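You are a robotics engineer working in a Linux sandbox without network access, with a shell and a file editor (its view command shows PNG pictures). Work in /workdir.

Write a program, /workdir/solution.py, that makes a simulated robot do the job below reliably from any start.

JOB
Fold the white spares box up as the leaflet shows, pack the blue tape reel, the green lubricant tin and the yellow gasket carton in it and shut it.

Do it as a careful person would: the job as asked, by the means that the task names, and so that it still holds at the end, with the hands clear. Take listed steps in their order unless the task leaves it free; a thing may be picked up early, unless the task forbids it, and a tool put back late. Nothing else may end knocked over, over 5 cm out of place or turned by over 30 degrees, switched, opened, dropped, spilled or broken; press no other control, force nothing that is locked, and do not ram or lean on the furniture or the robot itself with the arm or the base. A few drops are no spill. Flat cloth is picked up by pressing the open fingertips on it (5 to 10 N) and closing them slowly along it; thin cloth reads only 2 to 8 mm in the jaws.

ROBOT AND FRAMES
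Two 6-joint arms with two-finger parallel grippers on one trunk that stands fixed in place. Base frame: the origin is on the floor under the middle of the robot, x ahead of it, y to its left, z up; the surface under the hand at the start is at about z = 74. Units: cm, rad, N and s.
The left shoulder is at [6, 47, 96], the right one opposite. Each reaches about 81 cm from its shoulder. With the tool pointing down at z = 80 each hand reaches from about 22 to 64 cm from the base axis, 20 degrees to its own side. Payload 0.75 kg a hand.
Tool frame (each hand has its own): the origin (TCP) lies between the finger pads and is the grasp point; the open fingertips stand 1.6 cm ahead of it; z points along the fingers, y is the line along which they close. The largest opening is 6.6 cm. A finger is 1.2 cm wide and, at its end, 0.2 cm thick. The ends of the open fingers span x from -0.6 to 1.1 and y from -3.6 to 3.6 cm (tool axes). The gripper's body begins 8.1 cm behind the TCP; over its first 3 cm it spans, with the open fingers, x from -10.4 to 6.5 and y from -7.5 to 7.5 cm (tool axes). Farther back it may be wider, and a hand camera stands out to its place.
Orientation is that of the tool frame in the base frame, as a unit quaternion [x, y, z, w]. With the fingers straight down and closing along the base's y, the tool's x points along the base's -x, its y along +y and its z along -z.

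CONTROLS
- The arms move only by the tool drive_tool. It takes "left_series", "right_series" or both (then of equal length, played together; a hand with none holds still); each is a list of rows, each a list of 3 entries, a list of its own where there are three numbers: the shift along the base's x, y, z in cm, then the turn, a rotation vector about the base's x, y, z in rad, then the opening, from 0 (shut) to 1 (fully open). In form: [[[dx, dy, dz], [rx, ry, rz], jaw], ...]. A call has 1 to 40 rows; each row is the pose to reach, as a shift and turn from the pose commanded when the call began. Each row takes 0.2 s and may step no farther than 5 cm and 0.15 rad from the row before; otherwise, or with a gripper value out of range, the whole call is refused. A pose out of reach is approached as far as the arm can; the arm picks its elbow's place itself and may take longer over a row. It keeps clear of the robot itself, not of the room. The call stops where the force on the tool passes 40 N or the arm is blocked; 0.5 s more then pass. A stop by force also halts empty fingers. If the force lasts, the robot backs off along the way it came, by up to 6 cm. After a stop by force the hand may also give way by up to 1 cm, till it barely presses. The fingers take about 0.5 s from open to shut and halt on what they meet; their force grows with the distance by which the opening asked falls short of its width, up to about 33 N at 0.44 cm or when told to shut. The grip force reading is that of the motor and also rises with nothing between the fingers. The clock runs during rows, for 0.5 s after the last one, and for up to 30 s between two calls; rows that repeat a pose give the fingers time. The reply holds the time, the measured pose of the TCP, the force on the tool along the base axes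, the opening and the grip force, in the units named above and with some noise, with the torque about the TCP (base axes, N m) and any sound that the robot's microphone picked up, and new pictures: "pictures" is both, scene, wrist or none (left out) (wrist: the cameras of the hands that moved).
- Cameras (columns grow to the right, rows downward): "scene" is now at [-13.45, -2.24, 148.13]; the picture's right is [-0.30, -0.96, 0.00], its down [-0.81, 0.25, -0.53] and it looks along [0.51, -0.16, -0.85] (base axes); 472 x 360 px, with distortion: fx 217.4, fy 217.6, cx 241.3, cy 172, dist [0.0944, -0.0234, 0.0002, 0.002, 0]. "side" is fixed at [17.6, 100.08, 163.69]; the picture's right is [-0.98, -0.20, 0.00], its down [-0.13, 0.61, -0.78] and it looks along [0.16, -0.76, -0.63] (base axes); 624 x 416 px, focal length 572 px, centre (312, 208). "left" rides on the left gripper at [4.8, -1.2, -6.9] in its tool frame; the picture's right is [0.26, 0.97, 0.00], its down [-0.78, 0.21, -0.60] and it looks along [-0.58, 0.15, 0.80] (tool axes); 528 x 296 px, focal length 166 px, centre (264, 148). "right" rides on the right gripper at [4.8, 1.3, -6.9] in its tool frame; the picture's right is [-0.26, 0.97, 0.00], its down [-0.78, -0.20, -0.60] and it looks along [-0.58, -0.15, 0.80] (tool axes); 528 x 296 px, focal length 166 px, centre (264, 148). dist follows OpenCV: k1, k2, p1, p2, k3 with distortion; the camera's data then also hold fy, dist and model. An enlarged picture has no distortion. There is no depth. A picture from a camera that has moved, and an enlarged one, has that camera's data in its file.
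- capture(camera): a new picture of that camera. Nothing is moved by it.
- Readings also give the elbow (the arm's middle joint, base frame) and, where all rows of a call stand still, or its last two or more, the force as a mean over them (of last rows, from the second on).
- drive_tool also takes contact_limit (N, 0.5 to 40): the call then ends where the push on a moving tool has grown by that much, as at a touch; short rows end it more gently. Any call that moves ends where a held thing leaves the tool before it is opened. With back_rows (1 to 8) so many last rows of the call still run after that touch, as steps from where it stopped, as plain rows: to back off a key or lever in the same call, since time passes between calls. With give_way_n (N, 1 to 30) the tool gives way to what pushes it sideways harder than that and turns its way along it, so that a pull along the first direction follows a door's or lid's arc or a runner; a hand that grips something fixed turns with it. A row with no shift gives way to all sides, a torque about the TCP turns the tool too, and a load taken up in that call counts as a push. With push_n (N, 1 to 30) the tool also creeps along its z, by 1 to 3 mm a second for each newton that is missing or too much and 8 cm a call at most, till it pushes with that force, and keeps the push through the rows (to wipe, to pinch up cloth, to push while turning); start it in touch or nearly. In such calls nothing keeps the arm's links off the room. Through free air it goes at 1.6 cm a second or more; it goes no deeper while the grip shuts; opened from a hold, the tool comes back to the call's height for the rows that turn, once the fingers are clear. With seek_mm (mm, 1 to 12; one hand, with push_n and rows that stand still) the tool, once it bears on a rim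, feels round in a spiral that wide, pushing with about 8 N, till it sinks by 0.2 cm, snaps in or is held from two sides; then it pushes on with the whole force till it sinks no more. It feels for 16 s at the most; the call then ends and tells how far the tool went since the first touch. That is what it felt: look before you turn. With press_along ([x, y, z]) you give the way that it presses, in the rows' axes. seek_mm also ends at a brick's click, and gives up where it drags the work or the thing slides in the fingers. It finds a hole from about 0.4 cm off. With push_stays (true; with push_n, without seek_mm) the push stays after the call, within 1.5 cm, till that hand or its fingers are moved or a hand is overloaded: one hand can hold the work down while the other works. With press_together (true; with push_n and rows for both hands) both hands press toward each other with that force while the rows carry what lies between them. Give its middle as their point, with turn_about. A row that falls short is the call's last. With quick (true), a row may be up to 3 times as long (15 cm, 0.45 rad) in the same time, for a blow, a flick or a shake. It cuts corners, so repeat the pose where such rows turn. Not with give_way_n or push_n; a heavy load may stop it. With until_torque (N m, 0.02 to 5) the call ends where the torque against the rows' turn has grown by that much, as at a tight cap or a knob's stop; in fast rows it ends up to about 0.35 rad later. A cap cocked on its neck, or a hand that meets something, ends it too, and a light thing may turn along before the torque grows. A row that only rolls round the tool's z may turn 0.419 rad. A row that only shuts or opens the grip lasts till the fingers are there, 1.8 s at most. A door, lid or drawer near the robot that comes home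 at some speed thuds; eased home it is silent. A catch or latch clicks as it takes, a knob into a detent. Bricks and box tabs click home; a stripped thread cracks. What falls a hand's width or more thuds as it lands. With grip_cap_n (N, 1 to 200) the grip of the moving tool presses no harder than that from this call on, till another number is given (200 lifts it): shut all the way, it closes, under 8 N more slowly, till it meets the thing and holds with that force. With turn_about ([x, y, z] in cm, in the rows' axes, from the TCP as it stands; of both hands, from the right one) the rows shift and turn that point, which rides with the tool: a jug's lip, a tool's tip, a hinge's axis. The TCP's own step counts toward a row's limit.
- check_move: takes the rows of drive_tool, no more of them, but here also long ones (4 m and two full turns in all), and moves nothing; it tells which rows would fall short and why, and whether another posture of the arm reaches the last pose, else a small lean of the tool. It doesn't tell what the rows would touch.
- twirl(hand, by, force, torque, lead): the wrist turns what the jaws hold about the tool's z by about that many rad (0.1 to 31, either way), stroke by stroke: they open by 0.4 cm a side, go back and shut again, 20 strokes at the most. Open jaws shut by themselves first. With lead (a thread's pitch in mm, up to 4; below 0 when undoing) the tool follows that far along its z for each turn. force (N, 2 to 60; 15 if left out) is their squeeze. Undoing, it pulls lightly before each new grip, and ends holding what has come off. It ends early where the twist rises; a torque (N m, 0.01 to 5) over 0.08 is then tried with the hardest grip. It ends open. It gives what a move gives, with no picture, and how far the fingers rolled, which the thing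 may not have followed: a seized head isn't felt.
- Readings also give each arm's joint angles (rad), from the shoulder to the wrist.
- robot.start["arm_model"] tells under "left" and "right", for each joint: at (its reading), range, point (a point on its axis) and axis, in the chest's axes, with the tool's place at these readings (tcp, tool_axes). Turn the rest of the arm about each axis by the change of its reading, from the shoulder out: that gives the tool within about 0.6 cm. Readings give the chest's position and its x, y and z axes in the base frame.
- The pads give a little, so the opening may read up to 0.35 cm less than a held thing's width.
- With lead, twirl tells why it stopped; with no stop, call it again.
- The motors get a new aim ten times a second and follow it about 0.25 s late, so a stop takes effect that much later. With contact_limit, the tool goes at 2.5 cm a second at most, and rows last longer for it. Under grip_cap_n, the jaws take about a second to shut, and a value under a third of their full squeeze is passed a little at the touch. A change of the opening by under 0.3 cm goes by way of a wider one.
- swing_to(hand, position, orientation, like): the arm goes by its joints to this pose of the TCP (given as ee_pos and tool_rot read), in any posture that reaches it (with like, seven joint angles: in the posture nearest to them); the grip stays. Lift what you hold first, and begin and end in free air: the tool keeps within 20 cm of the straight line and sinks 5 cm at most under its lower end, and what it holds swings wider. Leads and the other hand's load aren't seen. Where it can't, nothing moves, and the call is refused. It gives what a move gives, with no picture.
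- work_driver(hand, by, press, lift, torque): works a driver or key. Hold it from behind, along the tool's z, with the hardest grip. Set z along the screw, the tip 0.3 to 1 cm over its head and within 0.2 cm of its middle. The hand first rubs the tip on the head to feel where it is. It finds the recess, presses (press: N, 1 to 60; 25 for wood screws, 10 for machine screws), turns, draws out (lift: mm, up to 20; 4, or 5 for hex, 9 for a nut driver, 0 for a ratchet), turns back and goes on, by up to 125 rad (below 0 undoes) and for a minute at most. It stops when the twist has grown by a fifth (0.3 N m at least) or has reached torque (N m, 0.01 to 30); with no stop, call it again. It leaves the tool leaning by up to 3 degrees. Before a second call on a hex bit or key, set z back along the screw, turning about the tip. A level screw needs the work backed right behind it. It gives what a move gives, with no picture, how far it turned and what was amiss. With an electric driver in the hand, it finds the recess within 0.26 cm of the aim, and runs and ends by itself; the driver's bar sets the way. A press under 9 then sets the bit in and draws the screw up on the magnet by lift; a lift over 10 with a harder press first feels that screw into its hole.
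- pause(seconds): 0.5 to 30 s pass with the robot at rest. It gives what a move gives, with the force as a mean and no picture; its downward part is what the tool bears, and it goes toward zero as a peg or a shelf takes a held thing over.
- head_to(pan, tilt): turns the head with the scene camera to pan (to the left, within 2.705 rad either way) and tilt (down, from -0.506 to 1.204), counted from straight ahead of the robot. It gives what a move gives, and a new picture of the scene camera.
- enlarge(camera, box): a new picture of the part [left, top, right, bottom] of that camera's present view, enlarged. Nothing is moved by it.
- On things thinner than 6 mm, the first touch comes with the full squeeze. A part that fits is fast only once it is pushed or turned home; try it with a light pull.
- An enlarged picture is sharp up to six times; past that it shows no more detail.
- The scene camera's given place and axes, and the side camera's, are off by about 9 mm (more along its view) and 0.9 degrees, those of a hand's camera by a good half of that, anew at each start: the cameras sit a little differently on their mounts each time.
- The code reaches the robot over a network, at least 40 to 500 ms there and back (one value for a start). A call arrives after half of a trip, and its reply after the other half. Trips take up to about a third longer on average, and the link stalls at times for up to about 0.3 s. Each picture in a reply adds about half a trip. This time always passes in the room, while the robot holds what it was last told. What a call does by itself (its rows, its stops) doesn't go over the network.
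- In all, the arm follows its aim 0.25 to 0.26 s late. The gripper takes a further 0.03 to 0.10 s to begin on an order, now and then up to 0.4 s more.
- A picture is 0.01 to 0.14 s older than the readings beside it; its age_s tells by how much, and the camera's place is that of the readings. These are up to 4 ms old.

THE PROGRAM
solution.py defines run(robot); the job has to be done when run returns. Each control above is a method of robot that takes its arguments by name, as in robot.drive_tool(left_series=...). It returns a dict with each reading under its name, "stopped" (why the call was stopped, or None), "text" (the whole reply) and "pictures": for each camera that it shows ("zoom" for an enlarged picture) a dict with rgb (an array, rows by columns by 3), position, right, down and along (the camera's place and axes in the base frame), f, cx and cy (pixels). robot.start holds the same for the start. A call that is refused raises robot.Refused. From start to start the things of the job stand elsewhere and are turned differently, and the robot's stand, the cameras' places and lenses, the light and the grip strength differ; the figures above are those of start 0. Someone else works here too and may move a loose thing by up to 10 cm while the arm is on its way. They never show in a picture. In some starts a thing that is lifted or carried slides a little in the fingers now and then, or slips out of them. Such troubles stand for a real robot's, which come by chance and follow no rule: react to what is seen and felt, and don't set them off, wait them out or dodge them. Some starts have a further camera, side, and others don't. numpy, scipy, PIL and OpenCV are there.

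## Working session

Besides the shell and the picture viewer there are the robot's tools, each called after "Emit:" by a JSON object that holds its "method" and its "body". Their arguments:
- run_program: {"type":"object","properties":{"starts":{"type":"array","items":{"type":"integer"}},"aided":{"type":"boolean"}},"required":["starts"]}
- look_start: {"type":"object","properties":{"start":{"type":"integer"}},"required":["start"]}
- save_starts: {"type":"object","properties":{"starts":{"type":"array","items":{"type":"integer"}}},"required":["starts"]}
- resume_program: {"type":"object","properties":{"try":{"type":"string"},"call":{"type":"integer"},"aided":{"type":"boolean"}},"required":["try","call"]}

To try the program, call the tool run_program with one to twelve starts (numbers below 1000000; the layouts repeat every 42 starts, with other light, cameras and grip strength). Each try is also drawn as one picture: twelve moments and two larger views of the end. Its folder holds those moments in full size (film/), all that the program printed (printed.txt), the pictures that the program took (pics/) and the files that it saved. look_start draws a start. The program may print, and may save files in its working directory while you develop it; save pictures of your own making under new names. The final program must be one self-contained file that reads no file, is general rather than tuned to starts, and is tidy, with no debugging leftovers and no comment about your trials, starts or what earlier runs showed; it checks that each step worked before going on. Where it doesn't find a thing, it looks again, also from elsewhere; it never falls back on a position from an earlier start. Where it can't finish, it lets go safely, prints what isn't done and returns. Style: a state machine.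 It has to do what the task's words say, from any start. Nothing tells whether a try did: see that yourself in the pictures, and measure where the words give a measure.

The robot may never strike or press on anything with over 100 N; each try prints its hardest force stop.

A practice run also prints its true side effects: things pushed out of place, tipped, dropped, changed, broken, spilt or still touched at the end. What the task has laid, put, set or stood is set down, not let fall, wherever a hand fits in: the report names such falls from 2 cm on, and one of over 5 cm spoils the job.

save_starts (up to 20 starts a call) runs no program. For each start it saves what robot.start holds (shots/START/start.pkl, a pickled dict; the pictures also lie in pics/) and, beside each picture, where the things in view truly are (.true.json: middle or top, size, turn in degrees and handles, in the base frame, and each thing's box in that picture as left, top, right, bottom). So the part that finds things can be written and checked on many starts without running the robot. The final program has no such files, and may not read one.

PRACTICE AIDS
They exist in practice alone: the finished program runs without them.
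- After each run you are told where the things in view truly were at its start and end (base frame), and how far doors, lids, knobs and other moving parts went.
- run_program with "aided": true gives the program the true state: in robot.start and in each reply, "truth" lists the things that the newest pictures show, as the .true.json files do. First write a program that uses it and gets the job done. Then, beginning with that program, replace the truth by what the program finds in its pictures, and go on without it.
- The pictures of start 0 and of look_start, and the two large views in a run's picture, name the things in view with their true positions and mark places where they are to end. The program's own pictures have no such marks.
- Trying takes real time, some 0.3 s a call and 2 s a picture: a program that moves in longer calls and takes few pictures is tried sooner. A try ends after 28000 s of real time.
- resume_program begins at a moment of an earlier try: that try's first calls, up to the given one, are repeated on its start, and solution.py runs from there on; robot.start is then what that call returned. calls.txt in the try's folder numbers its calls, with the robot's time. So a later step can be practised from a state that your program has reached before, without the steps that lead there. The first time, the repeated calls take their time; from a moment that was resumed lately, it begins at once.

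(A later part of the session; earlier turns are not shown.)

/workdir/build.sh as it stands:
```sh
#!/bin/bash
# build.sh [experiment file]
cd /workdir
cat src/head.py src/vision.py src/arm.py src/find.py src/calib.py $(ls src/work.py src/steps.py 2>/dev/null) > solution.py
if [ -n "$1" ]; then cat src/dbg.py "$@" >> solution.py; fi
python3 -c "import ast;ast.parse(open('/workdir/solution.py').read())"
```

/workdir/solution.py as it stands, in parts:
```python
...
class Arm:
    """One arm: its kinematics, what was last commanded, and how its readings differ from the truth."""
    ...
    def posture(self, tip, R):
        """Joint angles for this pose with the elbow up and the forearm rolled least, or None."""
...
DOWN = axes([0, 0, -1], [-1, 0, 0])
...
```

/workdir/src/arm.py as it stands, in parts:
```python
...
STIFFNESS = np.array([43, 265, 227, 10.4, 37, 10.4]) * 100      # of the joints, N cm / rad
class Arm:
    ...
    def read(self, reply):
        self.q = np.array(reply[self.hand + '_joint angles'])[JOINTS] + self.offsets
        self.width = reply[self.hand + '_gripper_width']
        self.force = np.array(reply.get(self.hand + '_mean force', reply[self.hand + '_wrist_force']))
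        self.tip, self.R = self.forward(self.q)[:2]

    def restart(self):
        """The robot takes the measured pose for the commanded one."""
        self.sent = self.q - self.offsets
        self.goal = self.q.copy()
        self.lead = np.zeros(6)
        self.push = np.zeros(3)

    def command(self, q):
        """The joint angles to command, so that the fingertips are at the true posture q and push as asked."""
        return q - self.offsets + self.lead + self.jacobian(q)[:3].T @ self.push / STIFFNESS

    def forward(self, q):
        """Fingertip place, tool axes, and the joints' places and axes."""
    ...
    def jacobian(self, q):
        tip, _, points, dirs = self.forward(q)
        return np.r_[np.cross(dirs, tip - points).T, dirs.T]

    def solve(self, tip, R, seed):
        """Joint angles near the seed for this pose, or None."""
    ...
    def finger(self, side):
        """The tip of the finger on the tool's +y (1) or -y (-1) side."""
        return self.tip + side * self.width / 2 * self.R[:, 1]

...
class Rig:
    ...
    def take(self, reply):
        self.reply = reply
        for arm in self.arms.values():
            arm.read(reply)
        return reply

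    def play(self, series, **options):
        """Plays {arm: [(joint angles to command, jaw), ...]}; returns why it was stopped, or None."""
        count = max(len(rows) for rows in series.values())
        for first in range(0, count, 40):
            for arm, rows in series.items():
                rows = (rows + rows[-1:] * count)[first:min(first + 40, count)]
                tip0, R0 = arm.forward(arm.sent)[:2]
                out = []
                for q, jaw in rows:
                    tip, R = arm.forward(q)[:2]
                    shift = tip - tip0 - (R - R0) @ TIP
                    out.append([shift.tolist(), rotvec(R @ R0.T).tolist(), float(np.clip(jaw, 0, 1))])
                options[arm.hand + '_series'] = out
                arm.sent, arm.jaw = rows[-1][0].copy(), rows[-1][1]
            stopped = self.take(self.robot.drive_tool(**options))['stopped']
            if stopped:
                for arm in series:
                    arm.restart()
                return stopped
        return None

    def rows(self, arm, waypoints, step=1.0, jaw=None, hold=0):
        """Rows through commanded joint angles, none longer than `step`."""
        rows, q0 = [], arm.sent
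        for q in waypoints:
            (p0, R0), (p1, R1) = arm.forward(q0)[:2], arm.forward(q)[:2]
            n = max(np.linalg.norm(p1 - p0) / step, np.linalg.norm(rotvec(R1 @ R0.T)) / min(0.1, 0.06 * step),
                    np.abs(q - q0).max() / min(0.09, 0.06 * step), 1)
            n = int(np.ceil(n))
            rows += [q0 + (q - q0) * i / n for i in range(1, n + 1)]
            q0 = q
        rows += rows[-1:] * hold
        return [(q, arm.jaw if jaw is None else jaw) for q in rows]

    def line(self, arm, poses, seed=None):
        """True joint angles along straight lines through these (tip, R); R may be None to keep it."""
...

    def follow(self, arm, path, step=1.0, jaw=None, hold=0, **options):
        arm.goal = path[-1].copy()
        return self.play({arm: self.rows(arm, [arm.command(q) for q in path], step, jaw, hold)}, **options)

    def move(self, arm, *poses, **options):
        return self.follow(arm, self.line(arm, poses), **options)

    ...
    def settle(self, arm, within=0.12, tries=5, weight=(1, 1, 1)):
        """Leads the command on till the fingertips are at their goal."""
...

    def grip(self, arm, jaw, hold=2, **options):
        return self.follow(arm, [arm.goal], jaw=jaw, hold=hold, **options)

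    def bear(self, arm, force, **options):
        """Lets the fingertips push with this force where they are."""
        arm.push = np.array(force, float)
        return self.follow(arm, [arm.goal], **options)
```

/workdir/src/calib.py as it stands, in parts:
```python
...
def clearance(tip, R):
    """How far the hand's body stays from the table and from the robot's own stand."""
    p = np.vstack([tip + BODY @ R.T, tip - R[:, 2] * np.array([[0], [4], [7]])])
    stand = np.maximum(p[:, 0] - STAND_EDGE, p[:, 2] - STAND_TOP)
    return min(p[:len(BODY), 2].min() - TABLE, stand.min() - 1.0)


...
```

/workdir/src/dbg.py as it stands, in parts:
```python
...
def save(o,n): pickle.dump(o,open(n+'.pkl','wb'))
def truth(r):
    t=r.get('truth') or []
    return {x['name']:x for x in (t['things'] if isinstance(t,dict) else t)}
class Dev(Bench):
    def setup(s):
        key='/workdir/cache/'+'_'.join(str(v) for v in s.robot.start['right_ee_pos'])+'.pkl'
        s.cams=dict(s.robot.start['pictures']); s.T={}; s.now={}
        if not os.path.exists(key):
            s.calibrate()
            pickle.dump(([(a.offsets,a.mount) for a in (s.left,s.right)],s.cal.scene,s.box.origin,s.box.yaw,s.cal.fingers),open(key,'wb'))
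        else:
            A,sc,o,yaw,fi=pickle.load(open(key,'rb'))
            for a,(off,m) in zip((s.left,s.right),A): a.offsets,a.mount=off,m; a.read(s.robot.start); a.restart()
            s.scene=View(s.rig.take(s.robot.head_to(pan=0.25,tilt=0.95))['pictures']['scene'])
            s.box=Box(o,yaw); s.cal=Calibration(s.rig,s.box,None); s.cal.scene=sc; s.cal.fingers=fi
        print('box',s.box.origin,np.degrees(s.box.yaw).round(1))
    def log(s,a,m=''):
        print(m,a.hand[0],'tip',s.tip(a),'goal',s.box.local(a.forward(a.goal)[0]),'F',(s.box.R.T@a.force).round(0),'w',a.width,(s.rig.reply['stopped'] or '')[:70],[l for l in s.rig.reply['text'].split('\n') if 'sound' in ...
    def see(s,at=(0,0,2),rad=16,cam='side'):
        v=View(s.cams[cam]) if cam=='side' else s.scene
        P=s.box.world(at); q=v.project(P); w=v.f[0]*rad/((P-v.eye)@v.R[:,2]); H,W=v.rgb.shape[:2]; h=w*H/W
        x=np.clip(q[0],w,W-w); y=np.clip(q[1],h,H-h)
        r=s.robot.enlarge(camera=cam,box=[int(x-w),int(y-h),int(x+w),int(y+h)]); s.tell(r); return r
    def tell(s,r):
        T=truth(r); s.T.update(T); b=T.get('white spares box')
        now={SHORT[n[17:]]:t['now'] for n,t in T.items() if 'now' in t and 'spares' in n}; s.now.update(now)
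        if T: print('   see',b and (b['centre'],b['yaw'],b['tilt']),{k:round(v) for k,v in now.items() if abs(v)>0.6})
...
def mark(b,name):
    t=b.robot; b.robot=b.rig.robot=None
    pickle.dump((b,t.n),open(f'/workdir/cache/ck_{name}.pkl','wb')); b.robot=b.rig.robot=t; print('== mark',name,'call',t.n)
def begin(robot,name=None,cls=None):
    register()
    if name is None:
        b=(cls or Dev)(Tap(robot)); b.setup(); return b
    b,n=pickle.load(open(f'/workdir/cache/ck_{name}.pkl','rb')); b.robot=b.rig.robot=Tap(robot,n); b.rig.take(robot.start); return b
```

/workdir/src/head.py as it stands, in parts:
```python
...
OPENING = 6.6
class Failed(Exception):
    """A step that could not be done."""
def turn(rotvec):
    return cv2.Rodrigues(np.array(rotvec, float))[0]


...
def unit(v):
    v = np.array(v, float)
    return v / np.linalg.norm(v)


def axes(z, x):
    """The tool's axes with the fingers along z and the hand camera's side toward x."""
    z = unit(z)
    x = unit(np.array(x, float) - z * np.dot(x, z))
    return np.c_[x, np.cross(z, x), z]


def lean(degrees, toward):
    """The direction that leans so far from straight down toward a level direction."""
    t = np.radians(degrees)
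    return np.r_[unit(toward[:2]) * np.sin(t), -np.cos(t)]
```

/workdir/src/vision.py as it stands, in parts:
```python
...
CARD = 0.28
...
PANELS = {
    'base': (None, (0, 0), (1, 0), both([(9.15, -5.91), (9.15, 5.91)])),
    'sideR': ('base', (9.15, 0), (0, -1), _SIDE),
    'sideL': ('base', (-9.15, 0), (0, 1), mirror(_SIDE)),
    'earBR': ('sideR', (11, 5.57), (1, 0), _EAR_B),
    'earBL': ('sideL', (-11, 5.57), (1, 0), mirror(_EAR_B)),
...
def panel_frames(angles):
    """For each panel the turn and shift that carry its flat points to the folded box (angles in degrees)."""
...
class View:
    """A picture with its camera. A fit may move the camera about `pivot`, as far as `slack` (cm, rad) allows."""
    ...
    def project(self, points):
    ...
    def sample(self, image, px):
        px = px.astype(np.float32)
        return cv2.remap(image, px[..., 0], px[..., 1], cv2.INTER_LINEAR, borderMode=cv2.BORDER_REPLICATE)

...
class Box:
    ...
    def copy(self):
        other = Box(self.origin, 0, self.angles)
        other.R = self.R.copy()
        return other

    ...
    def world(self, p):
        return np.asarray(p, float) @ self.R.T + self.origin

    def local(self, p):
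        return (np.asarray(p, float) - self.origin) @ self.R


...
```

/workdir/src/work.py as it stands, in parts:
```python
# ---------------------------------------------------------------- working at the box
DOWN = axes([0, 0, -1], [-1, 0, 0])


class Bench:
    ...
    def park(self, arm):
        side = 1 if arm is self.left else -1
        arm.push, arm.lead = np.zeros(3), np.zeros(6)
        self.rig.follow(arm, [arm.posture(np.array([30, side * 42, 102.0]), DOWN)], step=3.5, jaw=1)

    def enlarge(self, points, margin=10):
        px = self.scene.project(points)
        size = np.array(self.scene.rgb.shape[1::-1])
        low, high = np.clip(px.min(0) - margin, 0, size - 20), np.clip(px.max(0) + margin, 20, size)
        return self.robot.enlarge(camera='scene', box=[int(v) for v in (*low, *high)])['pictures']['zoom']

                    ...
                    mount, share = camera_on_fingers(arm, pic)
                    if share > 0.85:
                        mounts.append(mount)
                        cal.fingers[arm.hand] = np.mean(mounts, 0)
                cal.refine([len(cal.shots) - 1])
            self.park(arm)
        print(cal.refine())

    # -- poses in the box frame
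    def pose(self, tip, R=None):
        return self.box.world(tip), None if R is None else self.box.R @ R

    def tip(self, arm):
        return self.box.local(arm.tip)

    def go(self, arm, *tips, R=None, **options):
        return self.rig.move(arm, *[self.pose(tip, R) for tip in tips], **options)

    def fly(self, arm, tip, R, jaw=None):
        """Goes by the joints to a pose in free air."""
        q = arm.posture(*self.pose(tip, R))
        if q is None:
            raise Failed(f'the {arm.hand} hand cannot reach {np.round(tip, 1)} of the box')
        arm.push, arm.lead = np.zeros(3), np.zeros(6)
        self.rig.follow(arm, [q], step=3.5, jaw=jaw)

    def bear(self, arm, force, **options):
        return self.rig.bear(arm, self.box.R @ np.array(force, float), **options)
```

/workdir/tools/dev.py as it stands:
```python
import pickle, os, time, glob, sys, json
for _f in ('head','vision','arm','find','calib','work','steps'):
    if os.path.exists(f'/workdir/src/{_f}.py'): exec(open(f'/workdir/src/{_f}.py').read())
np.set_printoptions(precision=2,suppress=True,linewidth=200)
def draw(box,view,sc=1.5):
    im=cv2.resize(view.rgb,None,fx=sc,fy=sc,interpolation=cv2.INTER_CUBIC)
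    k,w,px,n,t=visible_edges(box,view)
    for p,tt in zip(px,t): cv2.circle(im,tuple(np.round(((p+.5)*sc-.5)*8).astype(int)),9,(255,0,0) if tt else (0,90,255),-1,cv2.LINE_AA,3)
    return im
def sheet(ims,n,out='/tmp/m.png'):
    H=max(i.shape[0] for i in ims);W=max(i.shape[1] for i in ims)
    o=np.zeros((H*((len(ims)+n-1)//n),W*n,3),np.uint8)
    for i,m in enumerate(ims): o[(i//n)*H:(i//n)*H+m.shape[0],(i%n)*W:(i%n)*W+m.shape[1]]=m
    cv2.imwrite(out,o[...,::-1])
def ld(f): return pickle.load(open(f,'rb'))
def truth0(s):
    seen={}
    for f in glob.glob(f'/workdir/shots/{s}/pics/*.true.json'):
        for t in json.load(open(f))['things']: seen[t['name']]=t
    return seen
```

Emit:
{"method": "run_program", "body": {"starts": [31], "aided": true}}

```text
start 31: the program ran to its end; ended at 132 s after 73 calls; force stops 1, the hardest at 40 N; side effects: spares box is still touched; picture: runs/021_start31/film.png
truly, at the start (base frame, cm): white spares box middle [33.6, -0.5, 74.1], turned -74.0 degrees; blue tape reel middle [49.9, -18.2, 74.8], turned -95.0 degrees; white spares box inside top [33.7, -0.5, 74.3], turned -74.0 degrees; green lubricant tin middle [34.8, -20.5, 74.9], turned -124.0 degrees; yellow gasket carton middle [58.3, -18.8, 74.9], turned 120.0 degrees; black diffuser middle [36.1, -34.2, 75.2], turned -90.0 degrees; black diffuser middle [27.3, -34.2, 75.2], turned -90.0 degrees; black diffuser middle [44.9, -34.2, 75.2], turned -90.0 degrees; white spares box back wall middle [41.3, 1.8, 74.1], turned to -0.0 degrees (shut 90.0, open 0.0); white spares box left side middle [30.4, 10.3, 74.1], turned to 0.0 degrees (shut 90.0, open 0.0); white spares box left back ear middle [38.1, 12.6, 74.1], turned to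 0.0 degrees (shut 90.0, open 0.0); cream impeller middle [36.1, -43.0, 75.0], turned -73.0 degrees; white spares box front wall middle [25.8, -2.8, 74.1], turned to -0.0 degrees (shut 90.0, open 0.0); white spares box left front ear middle [22.4, 8.0, 74.1], turned to -0.0 degrees (shut 90.0, open 0.0); white spares box wall top middle [23.4, -3.5, 74.1], turned to -0.0 degrees (shut 90.0, open 0.0); cream impeller middle [27.3, -43.0, 75.0], turned -90.0 degrees
truly, at the end (base frame, cm): white spares box middle [32.4, 2.8, 74.2], turned -76.0 degrees; blue tape reel middle [49.9, -18.2, 74.8], turned -95.0 degrees; white spares box inside top [32.6, 2.9, 74.3], turned -76.0 degrees; green lubricant tin middle [34.8, -20.5, 74.9], turned -124.0 degrees; yellow gasket carton middle [58.3, -18.8, 74.9], turned 120.0 degrees; white spares box right side middle [35.1, -8.2, 74.2], turned to 0.7 degrees (shut 90.0, open 0.0); white spares box left side middle [29.9, 13.0, 75.8], turned to 51.5 degrees (shut 90.0, open 0.0); white spares box right back ear middle [42.9, -6.3, 74.2], turned to 0.3 degrees (shut 90.0, open 0.0); white spares box back wall middle [40.3, 4.7, 74.2], turned to -0.0 degrees (shut 90.0, open 0.0); white spares box left back ear middle [37.7, 15.1, 75.7], turned to -6.2 degrees (shut 90.0, open 0.0); white spares box right front ear middle [27.0, -10.1, 74.2], turned to 0.1 degrees (shut 90.0, open 0.0); white spares box front wall middle [24.6, 0.9, 74.2], turned to 0.1 degrees (shut 90.0, open 0.0); white spares box left front ear middle [21.9, 11.3, 75.7], turned to -5.6 degrees (shut 90.0, open 0.0); white spares box wall top middle [22.1, 0.3, 74.2], turned to -0.0 degrees (shut 90.0, open 0.0); white spares box inner wall middle [19.8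, -0.2, 74.2], turned to -0.0 degrees (shut 90.0, open 0.0); white spares box right lid wing middle [50.3, -3.4, 74.2], turned to 0.1 degrees (shut 90.0, open 0.0)
truly, parts that move: white spares box back wall turns from 90 (shut) to 0 (open) degrees: -0 at the start, -0 to 0.2 on the way, -0 at the end; white spares box left side turns from 90 (shut) to 0 (open) degrees: 0 at the start, 0 to 150.1 on the way, 51.5 at the end; white spares box left back ear turns from 90 (shut) to 0 (open) degrees: 0 at the start, -45.8 to 0.1 on the way, -6.2 at the end; white spares box front wall turns from 90 (shut) to 0 (open) degrees: -0 at the start, -0 to 0.3 on the way, 0.1 at the end; white spares box left front ear turns from 90 (shut) to 0 (open) degrees: -0 at the start, -45.8 to -0 on the way, -5.6 at the end; white spares box wall top turns from 90 (shut) to 0 (open) degrees: -0 at the start, -0 to -0 on the way, -0 at the end; white spares box left lid wing turns from 90 (shut) to 0 (open) degrees: 0 at the start, 0 to 0.1 on the way, 0.1 at the end; white spares box inner wall turns from 90 (shut) to 0 (open) degrees: -0 at the start, -0 to -0 on the way, -0 at the end
. 23.] w 0.01  
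 l tip [-15.07  -0.08   0.5 ] goal [-15.   -0.    0.5] F [-3. -0.  4.] w 0.0  
 l tip [-12.08  -0.06   0.46] goal [-12.   -0.    0.6] F [-5. -3.  3.] w 0.0  
   see ([34.0, -1.1, 74.1], -74.0, 0) {'sideL': 58}
== mark a call 36
 l tip [-6.94 -0.02  1.57] goal [-6.45 -0.01  2.04] F [-16.  -1.   5.] w 0.0  
   see ([34.0, -1.1, 74.1], -74.0, 0) {'sideL': 137, 'earBL': -5, 'earFL': -5}
 l tip [-6.81  0.04  1.41] goal [-6.16 -0.    1.55] F [-22.  -4.  12.] w 0.0  
   see ([34.0, -1.2, 74.1], -74.0, 0) {'sideL': 142, 'earBL': -14, 'earFL': -14}
 l tip [-6.61  0.1   1.3 ] goal [-5.96 -0.    1.01] F [-25.  -5.  20.] w 0.0  
   see ([34.1, -1.3, 74.1], -74.0, 0) {'sideL': 147, 'earBL': -27, 'earFL': -27}
   STOP 45 stopped in row 1 (left hand): the force on the tool passed its limit at 40 N (the readings are from after the 
 l tip [-6.44  0.12  1.23] goal [-6.44  0.12  1.23] F [-5. -1.  5.] w 0.0 stopped in row 1 (left hand): the force on the tool passed its limit a 
   see ([34.1, -1.4, 74.1], -74.0, 0) {'sideL': 150, 'earBL': -44, 'earFL': -44}
 l tip [-6.65  0.11  1.14] goal [-6.44  0.12  1.23] F [ 4.  0. 13.] w 0.18  
   see ([34.1, -1.4, 74.1], -74.0, 0) {'sideL': 149, 'earBL': -41, 'earFL': -42}
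 l tip [-11.53  -0.21   1.95] goal [-11.87   0.     2.03] F [ 4.  1. -3.] w 0.0  
   see ([34.2, -1.5, 74.1], -74.0, 0) {'sideL': 86, 'earFL': -20, 'earBL': -20}
   see ([34.2, -1.5, 74.1], -74.0, 0) {'sideL': 86, 'earBL': -20, 'earFL': -20}
== mark b call 54
 l tip [-11.1   -0.14   2.78] goal [-11.05  -0.     2.86] F [ 5.  1. -4.] w 0.0  
   see ([33.1, 0.6, 74.2], -76.0, 0) {'sideL': 64, 'sideR': 1, 'earBL': -12, 'earFL': -11}
 l tip [-7.21  0.69  3.17] goal [-6.81 -0.01  2.47] F [-5. -2.  2.] w 0.0  
   see ([33.1, 0.6, 74.2], -76.0, 0) {'sideL': 69, 'sideR': 1, 'earBL': -14, 'earFL': -13}
 l tip [-11.85   0.06   2.  ] goal [-12.02  -0.01   1.82] F [4. 0. 1.] w 0.0  
   see ([32.9, 1.5, 74.1], -77.0, 0) {'sideL': 58, 'sideR': 1, 'earBL': -8, 'earFL': -7}
 l tip [-7.25  0.68  2.54] goal [-6.8  -0.    2.48] F [-6. -2.  2.] w 0.0  
   see ([32.8, 1.5, 74.1], -77.0, 0) {'sideL': 70, 'sideR': 1, 'earBL': -14, 'earFL': -13}
 l tip [-12.25   0.09   0.67] goal [-12.45  -0.     0.44] F [ 2. -1. 10.] w 0.0  
   see ([32.7, 2.2, 74.1], -77.0, 0) {'sideL': 34, 'sideR': 1, 'earBL': -3, 'earFL': -3}
 l tip [-8.05  0.59  1.33] goal [-6.8  -0.    2.48] F [-5. -2.  1.] w 0.0  
   see ([32.4, 2.8, 74.2], -76.0, 0) {'sideR': 1, 'sideL': 52, 'earBL': -6, 'earFL': -6}
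```

```bash
cd /workdir; cat > /tmp/e.py <<'EOF'
def run(robot):
    b=begin(robot,'a'); rig=b.rig; L,Rr=b.left,b.right; robot=b.robot
    def Rt(d): return axes(lean(d,[1,0]),[0,-1,0])
    def P(th,r=3.3):
        t=np.radians(th); return [-8.5-r*np.cos(t)-.3*np.sin(t),0,.14+r*np.sin(t)-.3*np.cos(t)]
    def Q(th,r=3.3):
        t=np.radians(th); return [-8.5-r*np.cos(t)+.3*np.sin(t),0,.14+r*np.sin(t)+.3*np.cos(t)]
    b.go(L,*[P(t) for t in np.linspace(90,125,3)]); b.log(L); b.see((-9,0,1),8)
    b.go(L,*[P(t) for t in np.linspace(120,20,7)]); b.see((-9,0,1),8)
    b.go(L,*[P(t) for t in np.linspace(20,125,7)]); b.log(L); b.see((-9,0,1),8)
    rig.take(robot.pause(seconds=30)); b.log(L); b.log(Rr); b.see((-9,0,1),8)
    b.go(L,*[P(t) for t in np.linspace(120,20,7)]); b.see((-9,0,1),8)
    b.go(L,[-14,0,3],[-14,0,8],[-6,0,8],[-6,0,3.3],R=Rt(0),step=2); b.see((-9,0,1),8)
    for th in (40,20,0):
        b.go(L,*[Q(t) for t in np.linspace(110,th,6)]); rig.settle(L,tries=2); b.log(L); b.see((-9,0,1),8)
        b.go(L,*[Q(t) for t in np.linspace(th,130,6)]); b.log(L); b.see((-9,0,1),8)
    b.go(L,[-3,0,3],[-3,0,-2]); b.log(L); b.log(Rr)
EOF
./build.sh /tmp/e.py
```

```text
(no output)
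```

Emit:
{"method": "resume_program", "body": {"try": "021_start31", "call": 36, "aided": true}}

```text
start 31: the program ran to its end; ended at 140 s after 32 calls; force stops 1, the hardest at 40 N; side effects: none; picture: runs/022_start31/film.png
truly, at the start (base frame, cm): white spares box middle [33.6, -0.5, 74.1], turned -74.0 degrees; blue tape reel middle [49.9, -18.2, 74.8], turned -95.0 degrees; white spares box inside top [33.7, -0.5, 74.3], turned -74.0 degrees; green lubricant tin middle [34.8, -20.5, 74.9], turned -124.0 degrees; yellow gasket carton middle [58.3, -18.8, 74.9], turned 120.0 degrees; black diffuser middle [36.1, -34.2, 75.2], turned -90.0 degrees; black diffuser middle [27.3, -34.2, 75.2], turned -90.0 degrees; black diffuser middle [44.9, -34.2, 75.2], turned -90.0 degrees; white spares box back wall middle [41.3, 1.8, 74.1], turned to -0.0 degrees (shut 90.0, open 0.0); white spares box left side middle [30.4, 10.3, 74.1], turned to 0.0 degrees (shut 90.0, open 0.0); white spares box left back ear middle [38.1, 12.6, 74.1], turned to 0.0 degrees (shut 90.0, open 0.0); cream impeller middle [36.1, -43.0, 75.0], turned -73.0 degrees; white spares box front wall middle [25.8, -2.8, 74.1], turned to -0.0 degrees (shut 90.0, open 0.0); white spares box left front ear middle [22.4, 8.0, 74.1], turned to -0.0 degrees (shut 90.0, open 0.0); white spares box wall top middle [23.4, -3.5, 74.1], turned to -0.0 degrees (shut 90.0, open 0.0); cream impeller middle [27.3, -43.0, 75.0], turned -90.0 degrees
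truly, at the end (base frame, cm): white spares box middle [35.1, -2.3, 74.2], turned -74.0 degrees; blue tape reel middle [49.9, -18.2, 74.8], turned -95.0 degrees; white spares box inside top [35.2, -2.2, 74.3], turned -74.0 degrees; green lubricant tin middle [34.8, -20.5, 74.9], turned -124.0 degrees; yellow gasket carton middle [58.3, -18.8, 74.9], turned 120.0 degrees; white spares box left side middle [31.9, 8.4, 75.1], turned to 25.4 degrees (shut 90.0, open 0.0); white spares box left back ear middle [39.6, 10.6, 75.1], turned to 0.1 degrees (shut 90.0, open 0.0); white spares box front wall middle [27.3, -4.6, 74.2], turned to 0.6 degrees (shut 90.0, open 0.0); white spares box back wall middle [42.8, 0.0, 74.2], turned to 0.1 degrees (shut 90.0, open 0.0); white spares box left front ear middle [24.0, 6.0, 75.1], turned to -0.0 degrees (shut 90.0, open 0.0); white spares box right side middle [38.3, -13.1, 74.2], turned to 0.6 degrees (shut 90.0, open 0.0); white spares box wall top middle [24.9, -5.3, 74.2], turned to -0.1 degrees (shut 90.0, open 0.0); white spares box right back ear middle [45.9, -10.8, 74.2], turned to 0.7 degrees (shut 90.0, open 0.0); white spares box right front ear middle [30.3, -15.5, 74.2], turned to 0.6 degrees (shut 90.0, open 0.0); white spares box inner wall middle [22.6, -6.0, 74.2], turned to -0.1 degrees (shut 90.0, open 0.0); white spares box left lid wing middle [47.4, 12.1, 74.2], turned to 0.0 degrees (shut 90.0, open 0.0)
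truly, parts that move: white spares box back wall turns from 90 (shut) to 0 (open) degrees: -0 at the start, -0 to 0.2 on the way, 0.1 at the end; white spares box left side turns from 90 (shut) to 0 (open) degrees: 0 at the start, 0 to 117.7 on the way, 25.4 at the end; white spares box left back ear turns from 90 (shut) to 0 (open) degrees: 0 at the start, 0 to 0.1 on the way, 0.1 at the end; white spares box front wall turns from 90 (shut) to 0 (open) degrees: -0 at the start, -0 to 0.6 on the way, 0.6 at the end; white spares box left front ear turns from 90 (shut) to 0 (open) degrees: -0 at the start, -0 to -0 on the way, -0 at the end; white spares box wall top turns from 90 (shut) to 0 (open) degrees: -0 at the start, -0.2 to -0 on the way, -0.1 at the end; white spares box left lid wing turns from 90 (shut) to 0 (open) degrees: 0 at the start, 0 to 0 on the way, 0 at the end; white spares box inner wall turns from 90 (shut) to 0 (open) degrees: -0 at the start, -0.1 to -0 on the way, -0.1 at the end
 l tip [-7.26  0.18  2.66] goal [-6.86 -0.01  3.01] F [-7. -1.  4.] w 0.0  
   see ([34.2, -1.4, 74.1], -73.0, 0) {'sideL': 110}
   see ([34.2, -1.4, 74.1], -73.0, 0) {'sideL': 56}
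 l tip [-7.13 -0.01  2.6 ] goal [-6.86 -0.01  3.01] F [-7. -1.  4.] w 0.0  
   see ([34.2, -1.4, 74.1], -73.0, 0) {'sideL': 113}
 l tip [-6.85 -0.01  2.51] goal [-6.86 -0.01  3.01] F [-5. -1.  3.] w 0.0  
 r tip [2.45 0.17 0.3 ] goal [ 2.  -0.   0.3] F [-0. -1. 25.] w 0.0  
   see ([34.2, -1.4, 74.1], -73.0, 0) {'sideL': 118}
   see ([34.2, -1.4, 74.1], -73.0, 0) {'sideL': 69}
   see ([34.2, -1.4, 74.1], -73.0, 0) {'sideL': 69}
 l tip [-11.23  -0.11   2.23] goal [-10.84  -0.01   2.5 ] F [ 1. -0. -3.] w 0.0  
   see ([34.2, -1.4, 74.1], -73.0, 0) {'sideL': 31}
 l tip [-6.6   0.78  3.1 ] goal [-6.15 -0.    2.48] F [-6. -3.  1.] w 0.0  
   see ([34.2, -1.4, 74.1], -73.0, 0) {'sideL': 44}
 l tip [-11.56   0.11   1.54] goal [-11.51  -0.01   1.56] F [ 6.  2. -1.] w 0.0  
   see ([34.2, -1.4, 74.1], -73.0, 0) {'sideL': 20}
 l tip [-6.72  0.71  2.93] goal [-6.15 -0.    2.48] F [-6. -2.  1.] w 0.0  
   see ([34.2, -1.4, 74.1], -73.0, 0) {'sideL': 40}
 l tip [-11.79   0.03   0.53] goal [-11.8   -0.     0.44] F [ 2. -1.  4.] w 0.0  
   see ([34.2, -1.4, 74.1], -73.0, 0) {'sideL': 4}
 l tip [-6.92  0.64  1.81] goal [-6.15 -0.    2.48] F [-6. -2.  2.] w 0.0  
   see ([34.2, -1.4, 74.1], -73.0, 0) {'sideL': 25}
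   STOP 68 stopped in row 4 (right hand): the force on the tool passed its limit at 40 N (the readings are from after the
 l tip [-6.75  1.1   1.29] goal [-6.75  1.1   1.29] F [ 7.  2. -3.] w 0.0 stopped in row 4 (right hand): the force on the tool passed its limit  
 r tip [2.91 0.61 0.65] goal [ 2.  -0.   0.3] F [ 1. -2.  0.] w 0.0 stopped in row 4 (right hand): the force on the tool passed its limit
```

```bash
cd /workdir; cat > /tmp/l.py <<'EOF'
exec(open('/workdir/tools/dev.py').read())
ims=[]
for s in (18,9,12,17,31,23,41,16):
    st=ld(f'/workdir/shots/{s}/start.pkl')
    for cam in ('scene',):
        cam='side' if 'side' in st['pictures'] else 'scene'
        v=View(st['pictures'][cam]); k=4.5
        y,x=np.meshgrid(np.arange(65,-40,-1/k),np.arange(85,5,-1/k))
        px=v.project(np.dstack([x,y,np.full_like(x,74)]))
        im=v.sample(v.rgb,px).copy()
        def P(p): return (int((65-p[1])*k),int((85-p[0])*k))
        for X in (20,60): cv2.line(im,P((X,65)),P((X,-40)),(0,255,0))
        for Y in (-10,0,25): cv2.line(im,P((0,Y)),P((90,Y)),(0,255,0))
        cv2.putText(im,f"{s} {cam}",(3,14),0,.6,(255,0,0),2); ims.append(im)
sheet(ims,4)
EOF
python3 /tmp/l.py
```

```text
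(no output)
```

View /tmp/m.png

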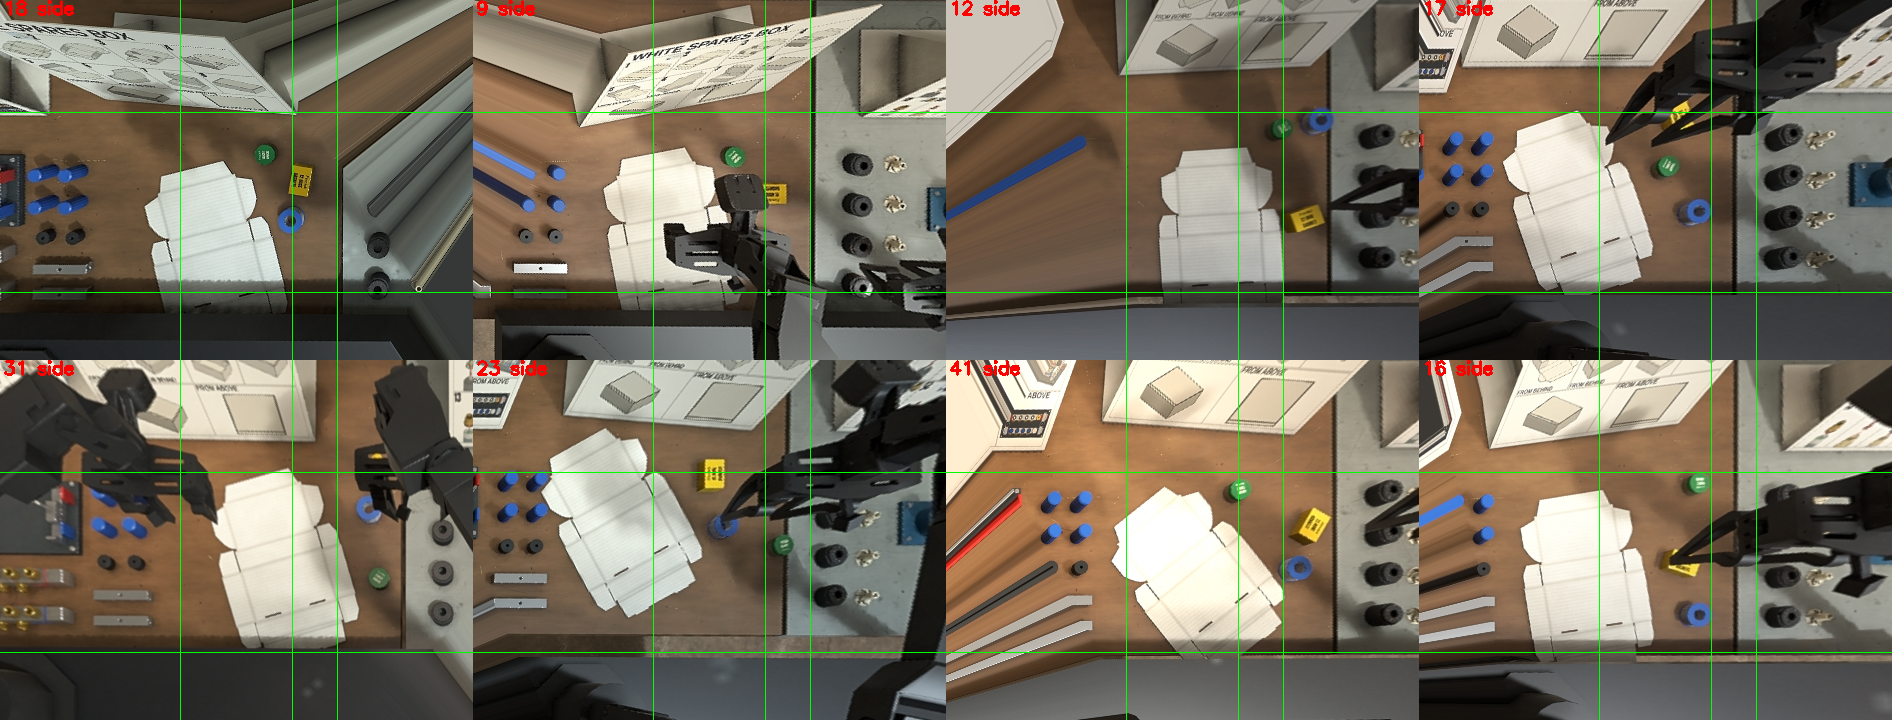

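```bash
cd /workdir; python3 - <<'EOF'
exec(open('/workdir/tools/dev.py').read())
st=ld('shots/10/start.pkl'); a=Arm(st,'left'); print(a.limits.T, a.home, a.points, a.axes, sep='\n')
for d in (40,50,55,58,59.5):
    q=a.posture(np.array([6+d*.6,47-d*.8,74.]),DOWN); print(d,q)
print(st['text'][:1500] if 'text' in st else st.keys())
EOF
cat runs/009_start34/solution.py | grep -n "stand\|plate" | head
```

```text
[[-3.01 -1.78  0.07 -3.01 -1.79 -3.01]
 [ 3.01  1.18  3.07  3.01  2.16  3.01]]
[0.89 0.2  1.4  0.   1.56 0.89]
[[  6.    46.99  91.18]
 [  6.    46.99  95.99]
 [ 13.5   37.74 124.16]
 [ 26.08  22.21 123.44]
 [ 32.37  14.44 123.08]
 [ 32.22  14.62 112.61]]
[[ 0.    0.   -1.  ]
 [ 0.78  0.63  0.  ]
 [ 0.78  0.63  0.  ]
 [-0.63  0.78  0.04]
 [ 0.78  0.63 -0.  ]
 [ 0.01 -0.02  1.  ]]
40 [0.92 0.55 1.89 0.   0.7  0.92]
50 [0.92 0.79 1.39 0.   0.96 0.92]
55 [0.92 0.96 1.05 0.   1.13 0.92]
58 [0.92 1.1  0.76 0.   1.28 0.92]
59.5 None
time: 0.0
left_ee_pos: [32.12, 14.78, 103.12]
left_tool_rot: [0.002, 1.0, 0.009, -0.007]
left_wrist_force: [0.2, -0.2, 0.4]
left_ft_torque: [0.02, 0.01, 0.0]
left_gripper_width: 6.6
left_finger_force: 0.1
left_joint angles: [0.89, 0.204, 0.0, 1.403, 0.0, 1.557, 0.885]
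left_elbow: [13.75, 37.68, 124.06]
right_ee_pos: [32.56, -13.54, 99.67]
right_tool_rot: [-0.003, 1.0, -0.008, -0.007]
right_wrist_force: [-0.1, 0.0, -0.5]
right_ft_torque: [0.0, -0.01, -0.05]
right_gripper_width: 6.6
right_finger_force: 0.1
right_joint angles: [0.899, 0.258, 0.0, 1.442, 0.002, 1.463, 0.894]
right_elbow: [14.31, -36.37, 123.66]
chest position: [-0.01, -0.01, 95.99]
chest axes: [[1.0, -0.0002, 0.0], [0.0002, 1.0, 0.0], [0.0, 0.0, 1.0]]
head pan, tilt: [-0.298, 0.895]
```

```bash
cd /workdir; python3 - <<'EOF'
s=open('src/arm.py').read()
s=s.replace("""        self.push = np.zeros(3)

    def command(self, q):
        \"\"\"The joint angles to command, so that the fingertips are at the true posture q and push as asked.\"\"\"
        return q - self.offsets + self.lead + self.jacobian(q)[:3].T @ self.push / STIFFNESS
""","""        self.push, self.pushing = np.zeros(3), 0

    def command(self, q, width=0.0):
        \"\"\"The joint angles to command, so that the hand is at the true posture q and the finger `pushing` pushes.\"\"\"
        arm = self.forward(q)[1][:, 1] * self.pushing * width / 2
        return q - self.offsets + self.lead + self.jacobian(q).T @ np.r_[self.push, np.cross(arm, self.push)] / STIFFNESS
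""")
s=s.replace("""            if stopped:
                for arm in series:
                    arm.restart()
                return stopped
""","""            if stopped:
                for arm in self.arms.values():
                    if arm in series or 'force' in stopped:
                        arm.restart()
                return stopped
""")
s=s.replace("""    def rows(self, arm, waypoints, step=1.0, jaw=None, hold=0):
        \"\"\"Rows through commanded joint angles, none longer than `step`.\"\"\"
        rows, q0 = [], arm.sent
        for q in waypoints:
""","""    def rows(self, arm, waypoints, step, hold=0):
        \"\"\"Rows through commanded (joint angles, jaw), none longer than `step`.\"\"\"
        rows, q0 = [], arm.sent
        for q, jaw in waypoints:
""").replace("""            rows += [q0 + (q - q0) * i / n for i in range(1, n + 1)]
            q0 = q
        rows += rows[-1:] * hold
        return [(q, arm.jaw if jaw is None else jaw) for q in rows]
""","""            rows += [(q0 + (q - q0) * i / n, jaw) for i in range(1, n + 1)]
            q0 = q
        return rows + rows[-1:] * hold
""").replace("""    def follow(self, arm, path, step=1.0, jaw=None, hold=0, **options):
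        arm.goal = path[-1].copy()
        return self.play({arm: self.rows(arm, [arm.command(q) for q in path], step, jaw, hold)}, **options)
""","""    def follow(self, arm, path, step=1.0, width=None, hold=0, **options):
        \"\"\"Goes through true joint angles; width is the opening to ask, one for all or one for each.\"\"\"
        arm.goal = path[-1].copy()
        widths = np.broadcast_to(arm.jaw * OPENING if width is None else width, len(path))
        waypoints = [(arm.command(q, w or arm.width), w / OPENING) for q, w in zip(path, widths)]
        return self.play({arm: self.rows(arm, waypoints, step, hold)}, **options)
""").replace("""    def grip(self, arm, jaw, hold=2, **options):
        return self.follow(arm, [arm.goal], jaw=jaw, hold=hold, **options)

    def bear(self, arm, force, **options):
        \"\"\"Lets the fingertips push with this force where they are.\"\"\"
        arm.push = np.array(force, float)
""","""    def grip(self, arm, width, hold=1, **options):
        return self.follow(arm, [arm.goal], width=width, hold=hold, **options)

    def bear(self, arm, force, finger=0, **options):
        \"\"\"Lets the fingertips, or the one on this side, push with this force where they are.\"\"\"
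        arm.push, arm.pushing = np.array(force, float), finger
""")
open('src/arm.py','w').write(s)
s=open('src/work.py').read()
s=s[:s.index("    # -- poses in the box frame")].replace("jaw=1","width=OPENING")
s=s.replace("DOWN = axes([0, 0, -1], [-1, 0, 0])\n",'''UP, U, V = np.eye(3)[[2, 0, 1]]
DOWN = axes(-UP, -U)


def astride(at, out, width, tilt, side, sway):
    """The pose with one fingertip at a place and the other so far toward `out`, raised by the tilt.

    That other finger is on this side of the tool, and the hand sways about the line of the tips."""
    t, s = np.radians([tilt, sway])
    y = out * np.cos(t) + UP * np.sin(t)
    z = turn(y * s) @ (out * np.sin(t) - UP * np.cos(t))
    return at + y * width / 2 + UP * 0.5 * abs(np.sin(s)), np.c_[np.cross(side * y, z), side * y, z]


def back_off(pose, by):
    return pose[0] - by * pose[1][:, 2], pose[1]


def raised(pose, by):
    return pose[0] + by * UP, pose[1]
''')
s+='''    # -- poses in the box frame
    def pose(self, tip, R=None):
        return self.box.world(tip), None if R is None else self.box.R @ R

    def tip(self, arm, finger=0):
        return self.box.local(arm.finger(finger))

    def other(self, arm):
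        return self.right if arm is self.left else self.left

    def strain(self, arm, poses):
        """How badly the arm would do with these poses, and its posture at the first."""
        first = q = arm.posture(*self.pose(*poses[0]))
        worst = 0
        for pose in poses:
            q = None if q is None else arm.solve(*self.pose(*pose), q)
            if q is None:
                return np.inf, None
            margins = np.abs(arm.limits - q[:, None]).min(1) / [0.1, 0.06, 0.1, 0.2, 0.1, 0.3]
            worst = max(worst, np.sum(np.exp(-margins)) * 3 + np.exp((0.7 - q[2]) / 0.15) + np.exp((0.3 - abs(q[4])) / 0.1)
                        + (q[3] / 2) ** 2 + np.exp((1 - clearance(*self.pose(*pose))) / 0.5))
        return worst, first

    def choose(self, options):
        """Of (arm, poses, cost, choice) the one with the least strain: its arm, first posture and choice."""
        rated = [(*self.strain(arm, poses), arm, cost, choice) for arm, poses, cost, choice in options]
        strain, q, arm, cost, choice = min(rated, key=lambda r: r[0] + r[3])
        print('   choose', arm.hand, choice, round(strain, 2), q)
        if strain > 20:
            raise Failed('no hand reaches the work')
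        return arm, q, choice

    def travel(self, arm, q, width=None):
        """Goes by the joints to a posture in free air, by way of a higher one if need be."""
        arm.push, arm.lead = np.zeros(3), np.zeros(6)
        self.rig.follow(arm, [q], step=3.5, width=width)

    def go(self, arm, *poses, **options):
        return self.rig.move(arm, *[self.pose(*pose) for pose in poses], **options)

    def trace(self, arm, poses, widths, **options):
        """Goes through poses that lie close together, each with its opening."""
        path = [arm.goal]
        for pose in poses:
            path.append(self.rig.line(arm, [self.pose(*pose)], path[-1])[-1])
        return self.rig.follow(arm, path[1:], width=widths, **options)

    def bear(self, arm, force, finger=0, **options):
        return self.rig.bear(arm, self.box.R @ np.array(force, float), finger, **options)
'''
open('src/work.py','w').write(s)
s=open('src/dbg.py').read()
s=s.replace("class Dev(Bench):","class Dev(Job):").replace("        print('box',s.box.origin","        s.off=s.box.origin-np.r_[truth(s.robot.start)['white spares box']['centre'][:2],s.box.origin[2]] if truth(s.robot.start) else 0\n        print('box',s.off,s.box.origin")
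s=s.replace("SHORT={","""    def look(s,*a,**k):
        P=s.box.world([[u,v,w] for u in(-14,14) for v in (-16,25) for w in (0,5)])
        px=s.scene.project(P); size=np.array(s.scene.rgb.shape[1::-1]); lo,hi=np.clip(px.min(0)-5,0,size-20),np.clip(px.max(0)+5,20,size)
        r=s.robot.enlarge(camera='scene',box=[int(v) for v in (*lo,*hi)]); s.tell(r); T=truth(r)
        save((s.box.origin,s.box.R,s.box.angles,s.cal.scene,r['pictures']['zoom'],T,[(a.q,a.width,a.offsets) for a in (s.left,s.right)]),f'look{s.robot.n:03d}')
        t=T['white spares box']; s.box.angles.update(s.now); fr=panel_frames(s.box.angles)
        ax=[np.arctan2(x['axis'][1],x['axis'][0])-np.arctan2(*PANELS[SHORT[n[17:]]][2][::-1]) for n,x in T.items() if 'now' in x and 'spares' in n and SHORT[n[17:]] in('back','front','sideL','sideR','lid','flap')]
        yaw=np.angle(np.mean(np.exp(1j*np.array(ax)))) if ax else np.radians(t['yaw'])
        s.box.origin=np.r_[t['centre'][:2],s.box.origin[2]]+s.off; s.box.R=turn([0,0,yaw])
SHORT={""",1).replace("s.tip(a),'goal'","s.tip(a,-1),s.tip(a,1),'goal'").replace(""",(s.rig.reply['stopped'] or '')[:70],[l for l in s.rig.reply['text'].split('\\n') if 'sound' in l or 'hear' in l] or '')""",""",'ff',s.rig.reply[a.hand+'_finger_force'])""")
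open('src/dbg.py','w').write(s)
EOF
cat > src/steps.py <<'EOF'


# ---------------------------------------------------------------- the folds
PIN_FORCE, PINCH_FORCE = 18.0, 8.0


def pinch_width(depth, length, angle, tilt):
    """The opening that holds a flap at this angle, with the other finger so deep inside its crease."""
    a, t = np.radians([angle, tilt])
    y, z = np.array([np.cos(t), np.sin(t)]), np.array([-np.sin(t), np.cos(t)])
    root = np.array([depth, -CARD / 2]) + CARD / 2 * np.array([np.sin(a), -np.cos(a)])
    along = np.array([np.cos(a), np.sin(a)])
    if angle < tilt + 88:
        return (root + length * along) @ y
    return (root - along * (root @ z) / (along @ z)) @ y


class Job(Bench):
    def stand_astride(self, places, out, tilts):
        """Brings a hand, open, to stand with one fingertip on one of these places and the other toward `out`."""
        options = []
        for arm in (self.left, self.right):
            for k, at in enumerate(places):
                for side in (1, -1):
                    for sway in (0, -10, 10, -20, 20):
                        poses = [astride(at, out, OPENING, tilts[0], side, sway), astride(at, out, 3, tilts[1], side, sway)]
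                        options.append((arm, [raised(poses[0], 7)] + poses, (sway / 15) ** 2 + 0.2 * k, (k, side, sway)))
        arm, q, (k, side, sway) = self.choose(options)
        if self.other(arm).tip[2] < 100:
            self.park(self.other(arm))
        self.travel(arm, q, OPENING)
        pose = astride(places[k], out, OPENING, tilts[0], side, sway)
        self.go(arm, raised(pose, 0.9), step=2)
        self.rig.settle(arm)
        self.go(arm, pose)
        return arm, side, sway

    def pivot(self, arm, out, side, sway, moves, **options):
        """Keeps the inner fingertip where it is and takes the hand through (opening asked, opening, tilt)."""
        at = self.tip(arm, -side) - UP * 0.5 * abs(np.sin(np.radians(sway)))
        arm.lead[:] = 0
        poses = [astride(at, out, width, tilt, side, sway) for _, width, tilt in moves]
        return self.trace(arm, poses, [m[0] for m in moves], **options)

    def leave(self, arm):
        arm.push = np.zeros(3)
        self.rig.move(arm, (arm.tip - 1.0 * arm.R[:, 2] + 0.5 * UP, None), (arm.tip - 6 * arm.R[:, 2] + 3 * UP, None), step=2)

    def lift(self, creases, out, length):
        """Bends a flap that lies flat up a little: one finger pins the card, the other grips the flap's edge and rises."""
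        depth = OPENING - length - 0.5
        arm, side, sway = self.stand_astride([c - depth * out + CARD * UP for c in creases], out, (-2.4, 38))
        self.bear(arm, -7 * UP); self.log(arm)
        width = OPENING - 1.0
        self.pivot(arm, out, side, sway, [(width, width, -2.8)], hold=1, grip_cap_n=PINCH_FORCE); self.log(arm)
        self.bear(arm, -PIN_FORCE * UP, -side); self.log(arm)
        for tilt in (6, 18, 30, 40):
            self.pivot(arm, out, side, sway, [(0, arm.width - 0.1, tilt)], step=0.7); self.log(arm)
        self.look()
        self.pivot(arm, out, side, sway, [(OPENING, OPENING, 36)], hold=1); self.log(arm)
        self.leave(arm)

    def fold(self, creases, out, length, start, angle, depth=4.0, most=40):
        """Folds a flap that stands off the table over to this angle, between a pinning finger and a pushing one."""
        depth = min(depth, OPENING - 0.6 - length * max(np.cos(np.radians(start)), 0))
        arm, side, sway = self.stand_astride([c - depth * out + CARD * UP for c in creases], out, (3, most))
        self.bear(arm, -PIN_FORCE * UP, -side); self.log(arm)
        moves, last = [], OPENING
        for a in np.arange(start, angle + 0.1, 1.0):
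            tilt = np.interp(a, [start, start + 65], [3, most])
            width = pinch_width(depth, length, a, tilt)
            if width < last - 0.4:
                moves.append((width, width, tilt))
                last = width
        moves[-1] = (width, width, tilt)
        for part in np.array_split(moves, 3):
            self.pivot(arm, out, side, sway, part, step=0.6, grip_cap_n=12); self.log(arm)
        self.look()
        self.pivot(arm, out, side, sway, [(w, w, most) for w in np.linspace(width, OPENING, 6)[1:]], step=0.8); self.log(arm)
        self.leave(arm)

    def drag(self, arm, to):
        """Slides the flat blank so that its middle comes to this place."""
        R = self.box.R.T @ axes(-UP, [-1, 0, 0])
        pose = (np.array([0, 3, CARD]), R)
        self.travel(arm, arm.posture(*self.pose(*raised(pose, 7))), 3.0)
        self.go(arm, raised(pose, 0.3), step=2)
        self.rig.bear(arm, -12 * UP); self.log(arm)
        goal = arm.tip + np.r_[to - self.box.origin[:2], 0]
        for _ in range(20):
            way = (goal - arm.tip) * [1, 1, 0]
            if np.linalg.norm(way) < 0.4:
                break
            arm.push = 6 * unit(way) - 12 * UP
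            self.rig.move(arm, (arm.tip + way * min(1, 4 / np.linalg.norm(way)), None), step=0.8); self.log(arm)
        self.rig.move(arm, (arm.tip, None)); self.rig.bear(arm, -4 * UP)
        self.leave(arm)
EOF
cat > /tmp/e.py <<'EOF'
def run(robot):
    b=begin(robot); rig=b.rig; L,Rr=b.left,b.right; robot=b.robot
    b.park(Rr)
    b.drag(L,np.array([37,11.5])); b.look(); mark(b,'a')
    for s,n in((-1,'sideL'),(1,'sideR')):
        C=[np.array([s*9.15,v,0]) for v in (0,3,-3)]
        b.lift(C,s*U,4.37); b.look()
        b.fold(C,s*U,4.37,b.box.angles[n],138); b.look(); mark(b,n)
EOF
./build.sh /tmp/e.py
```

```text
(no output)
```

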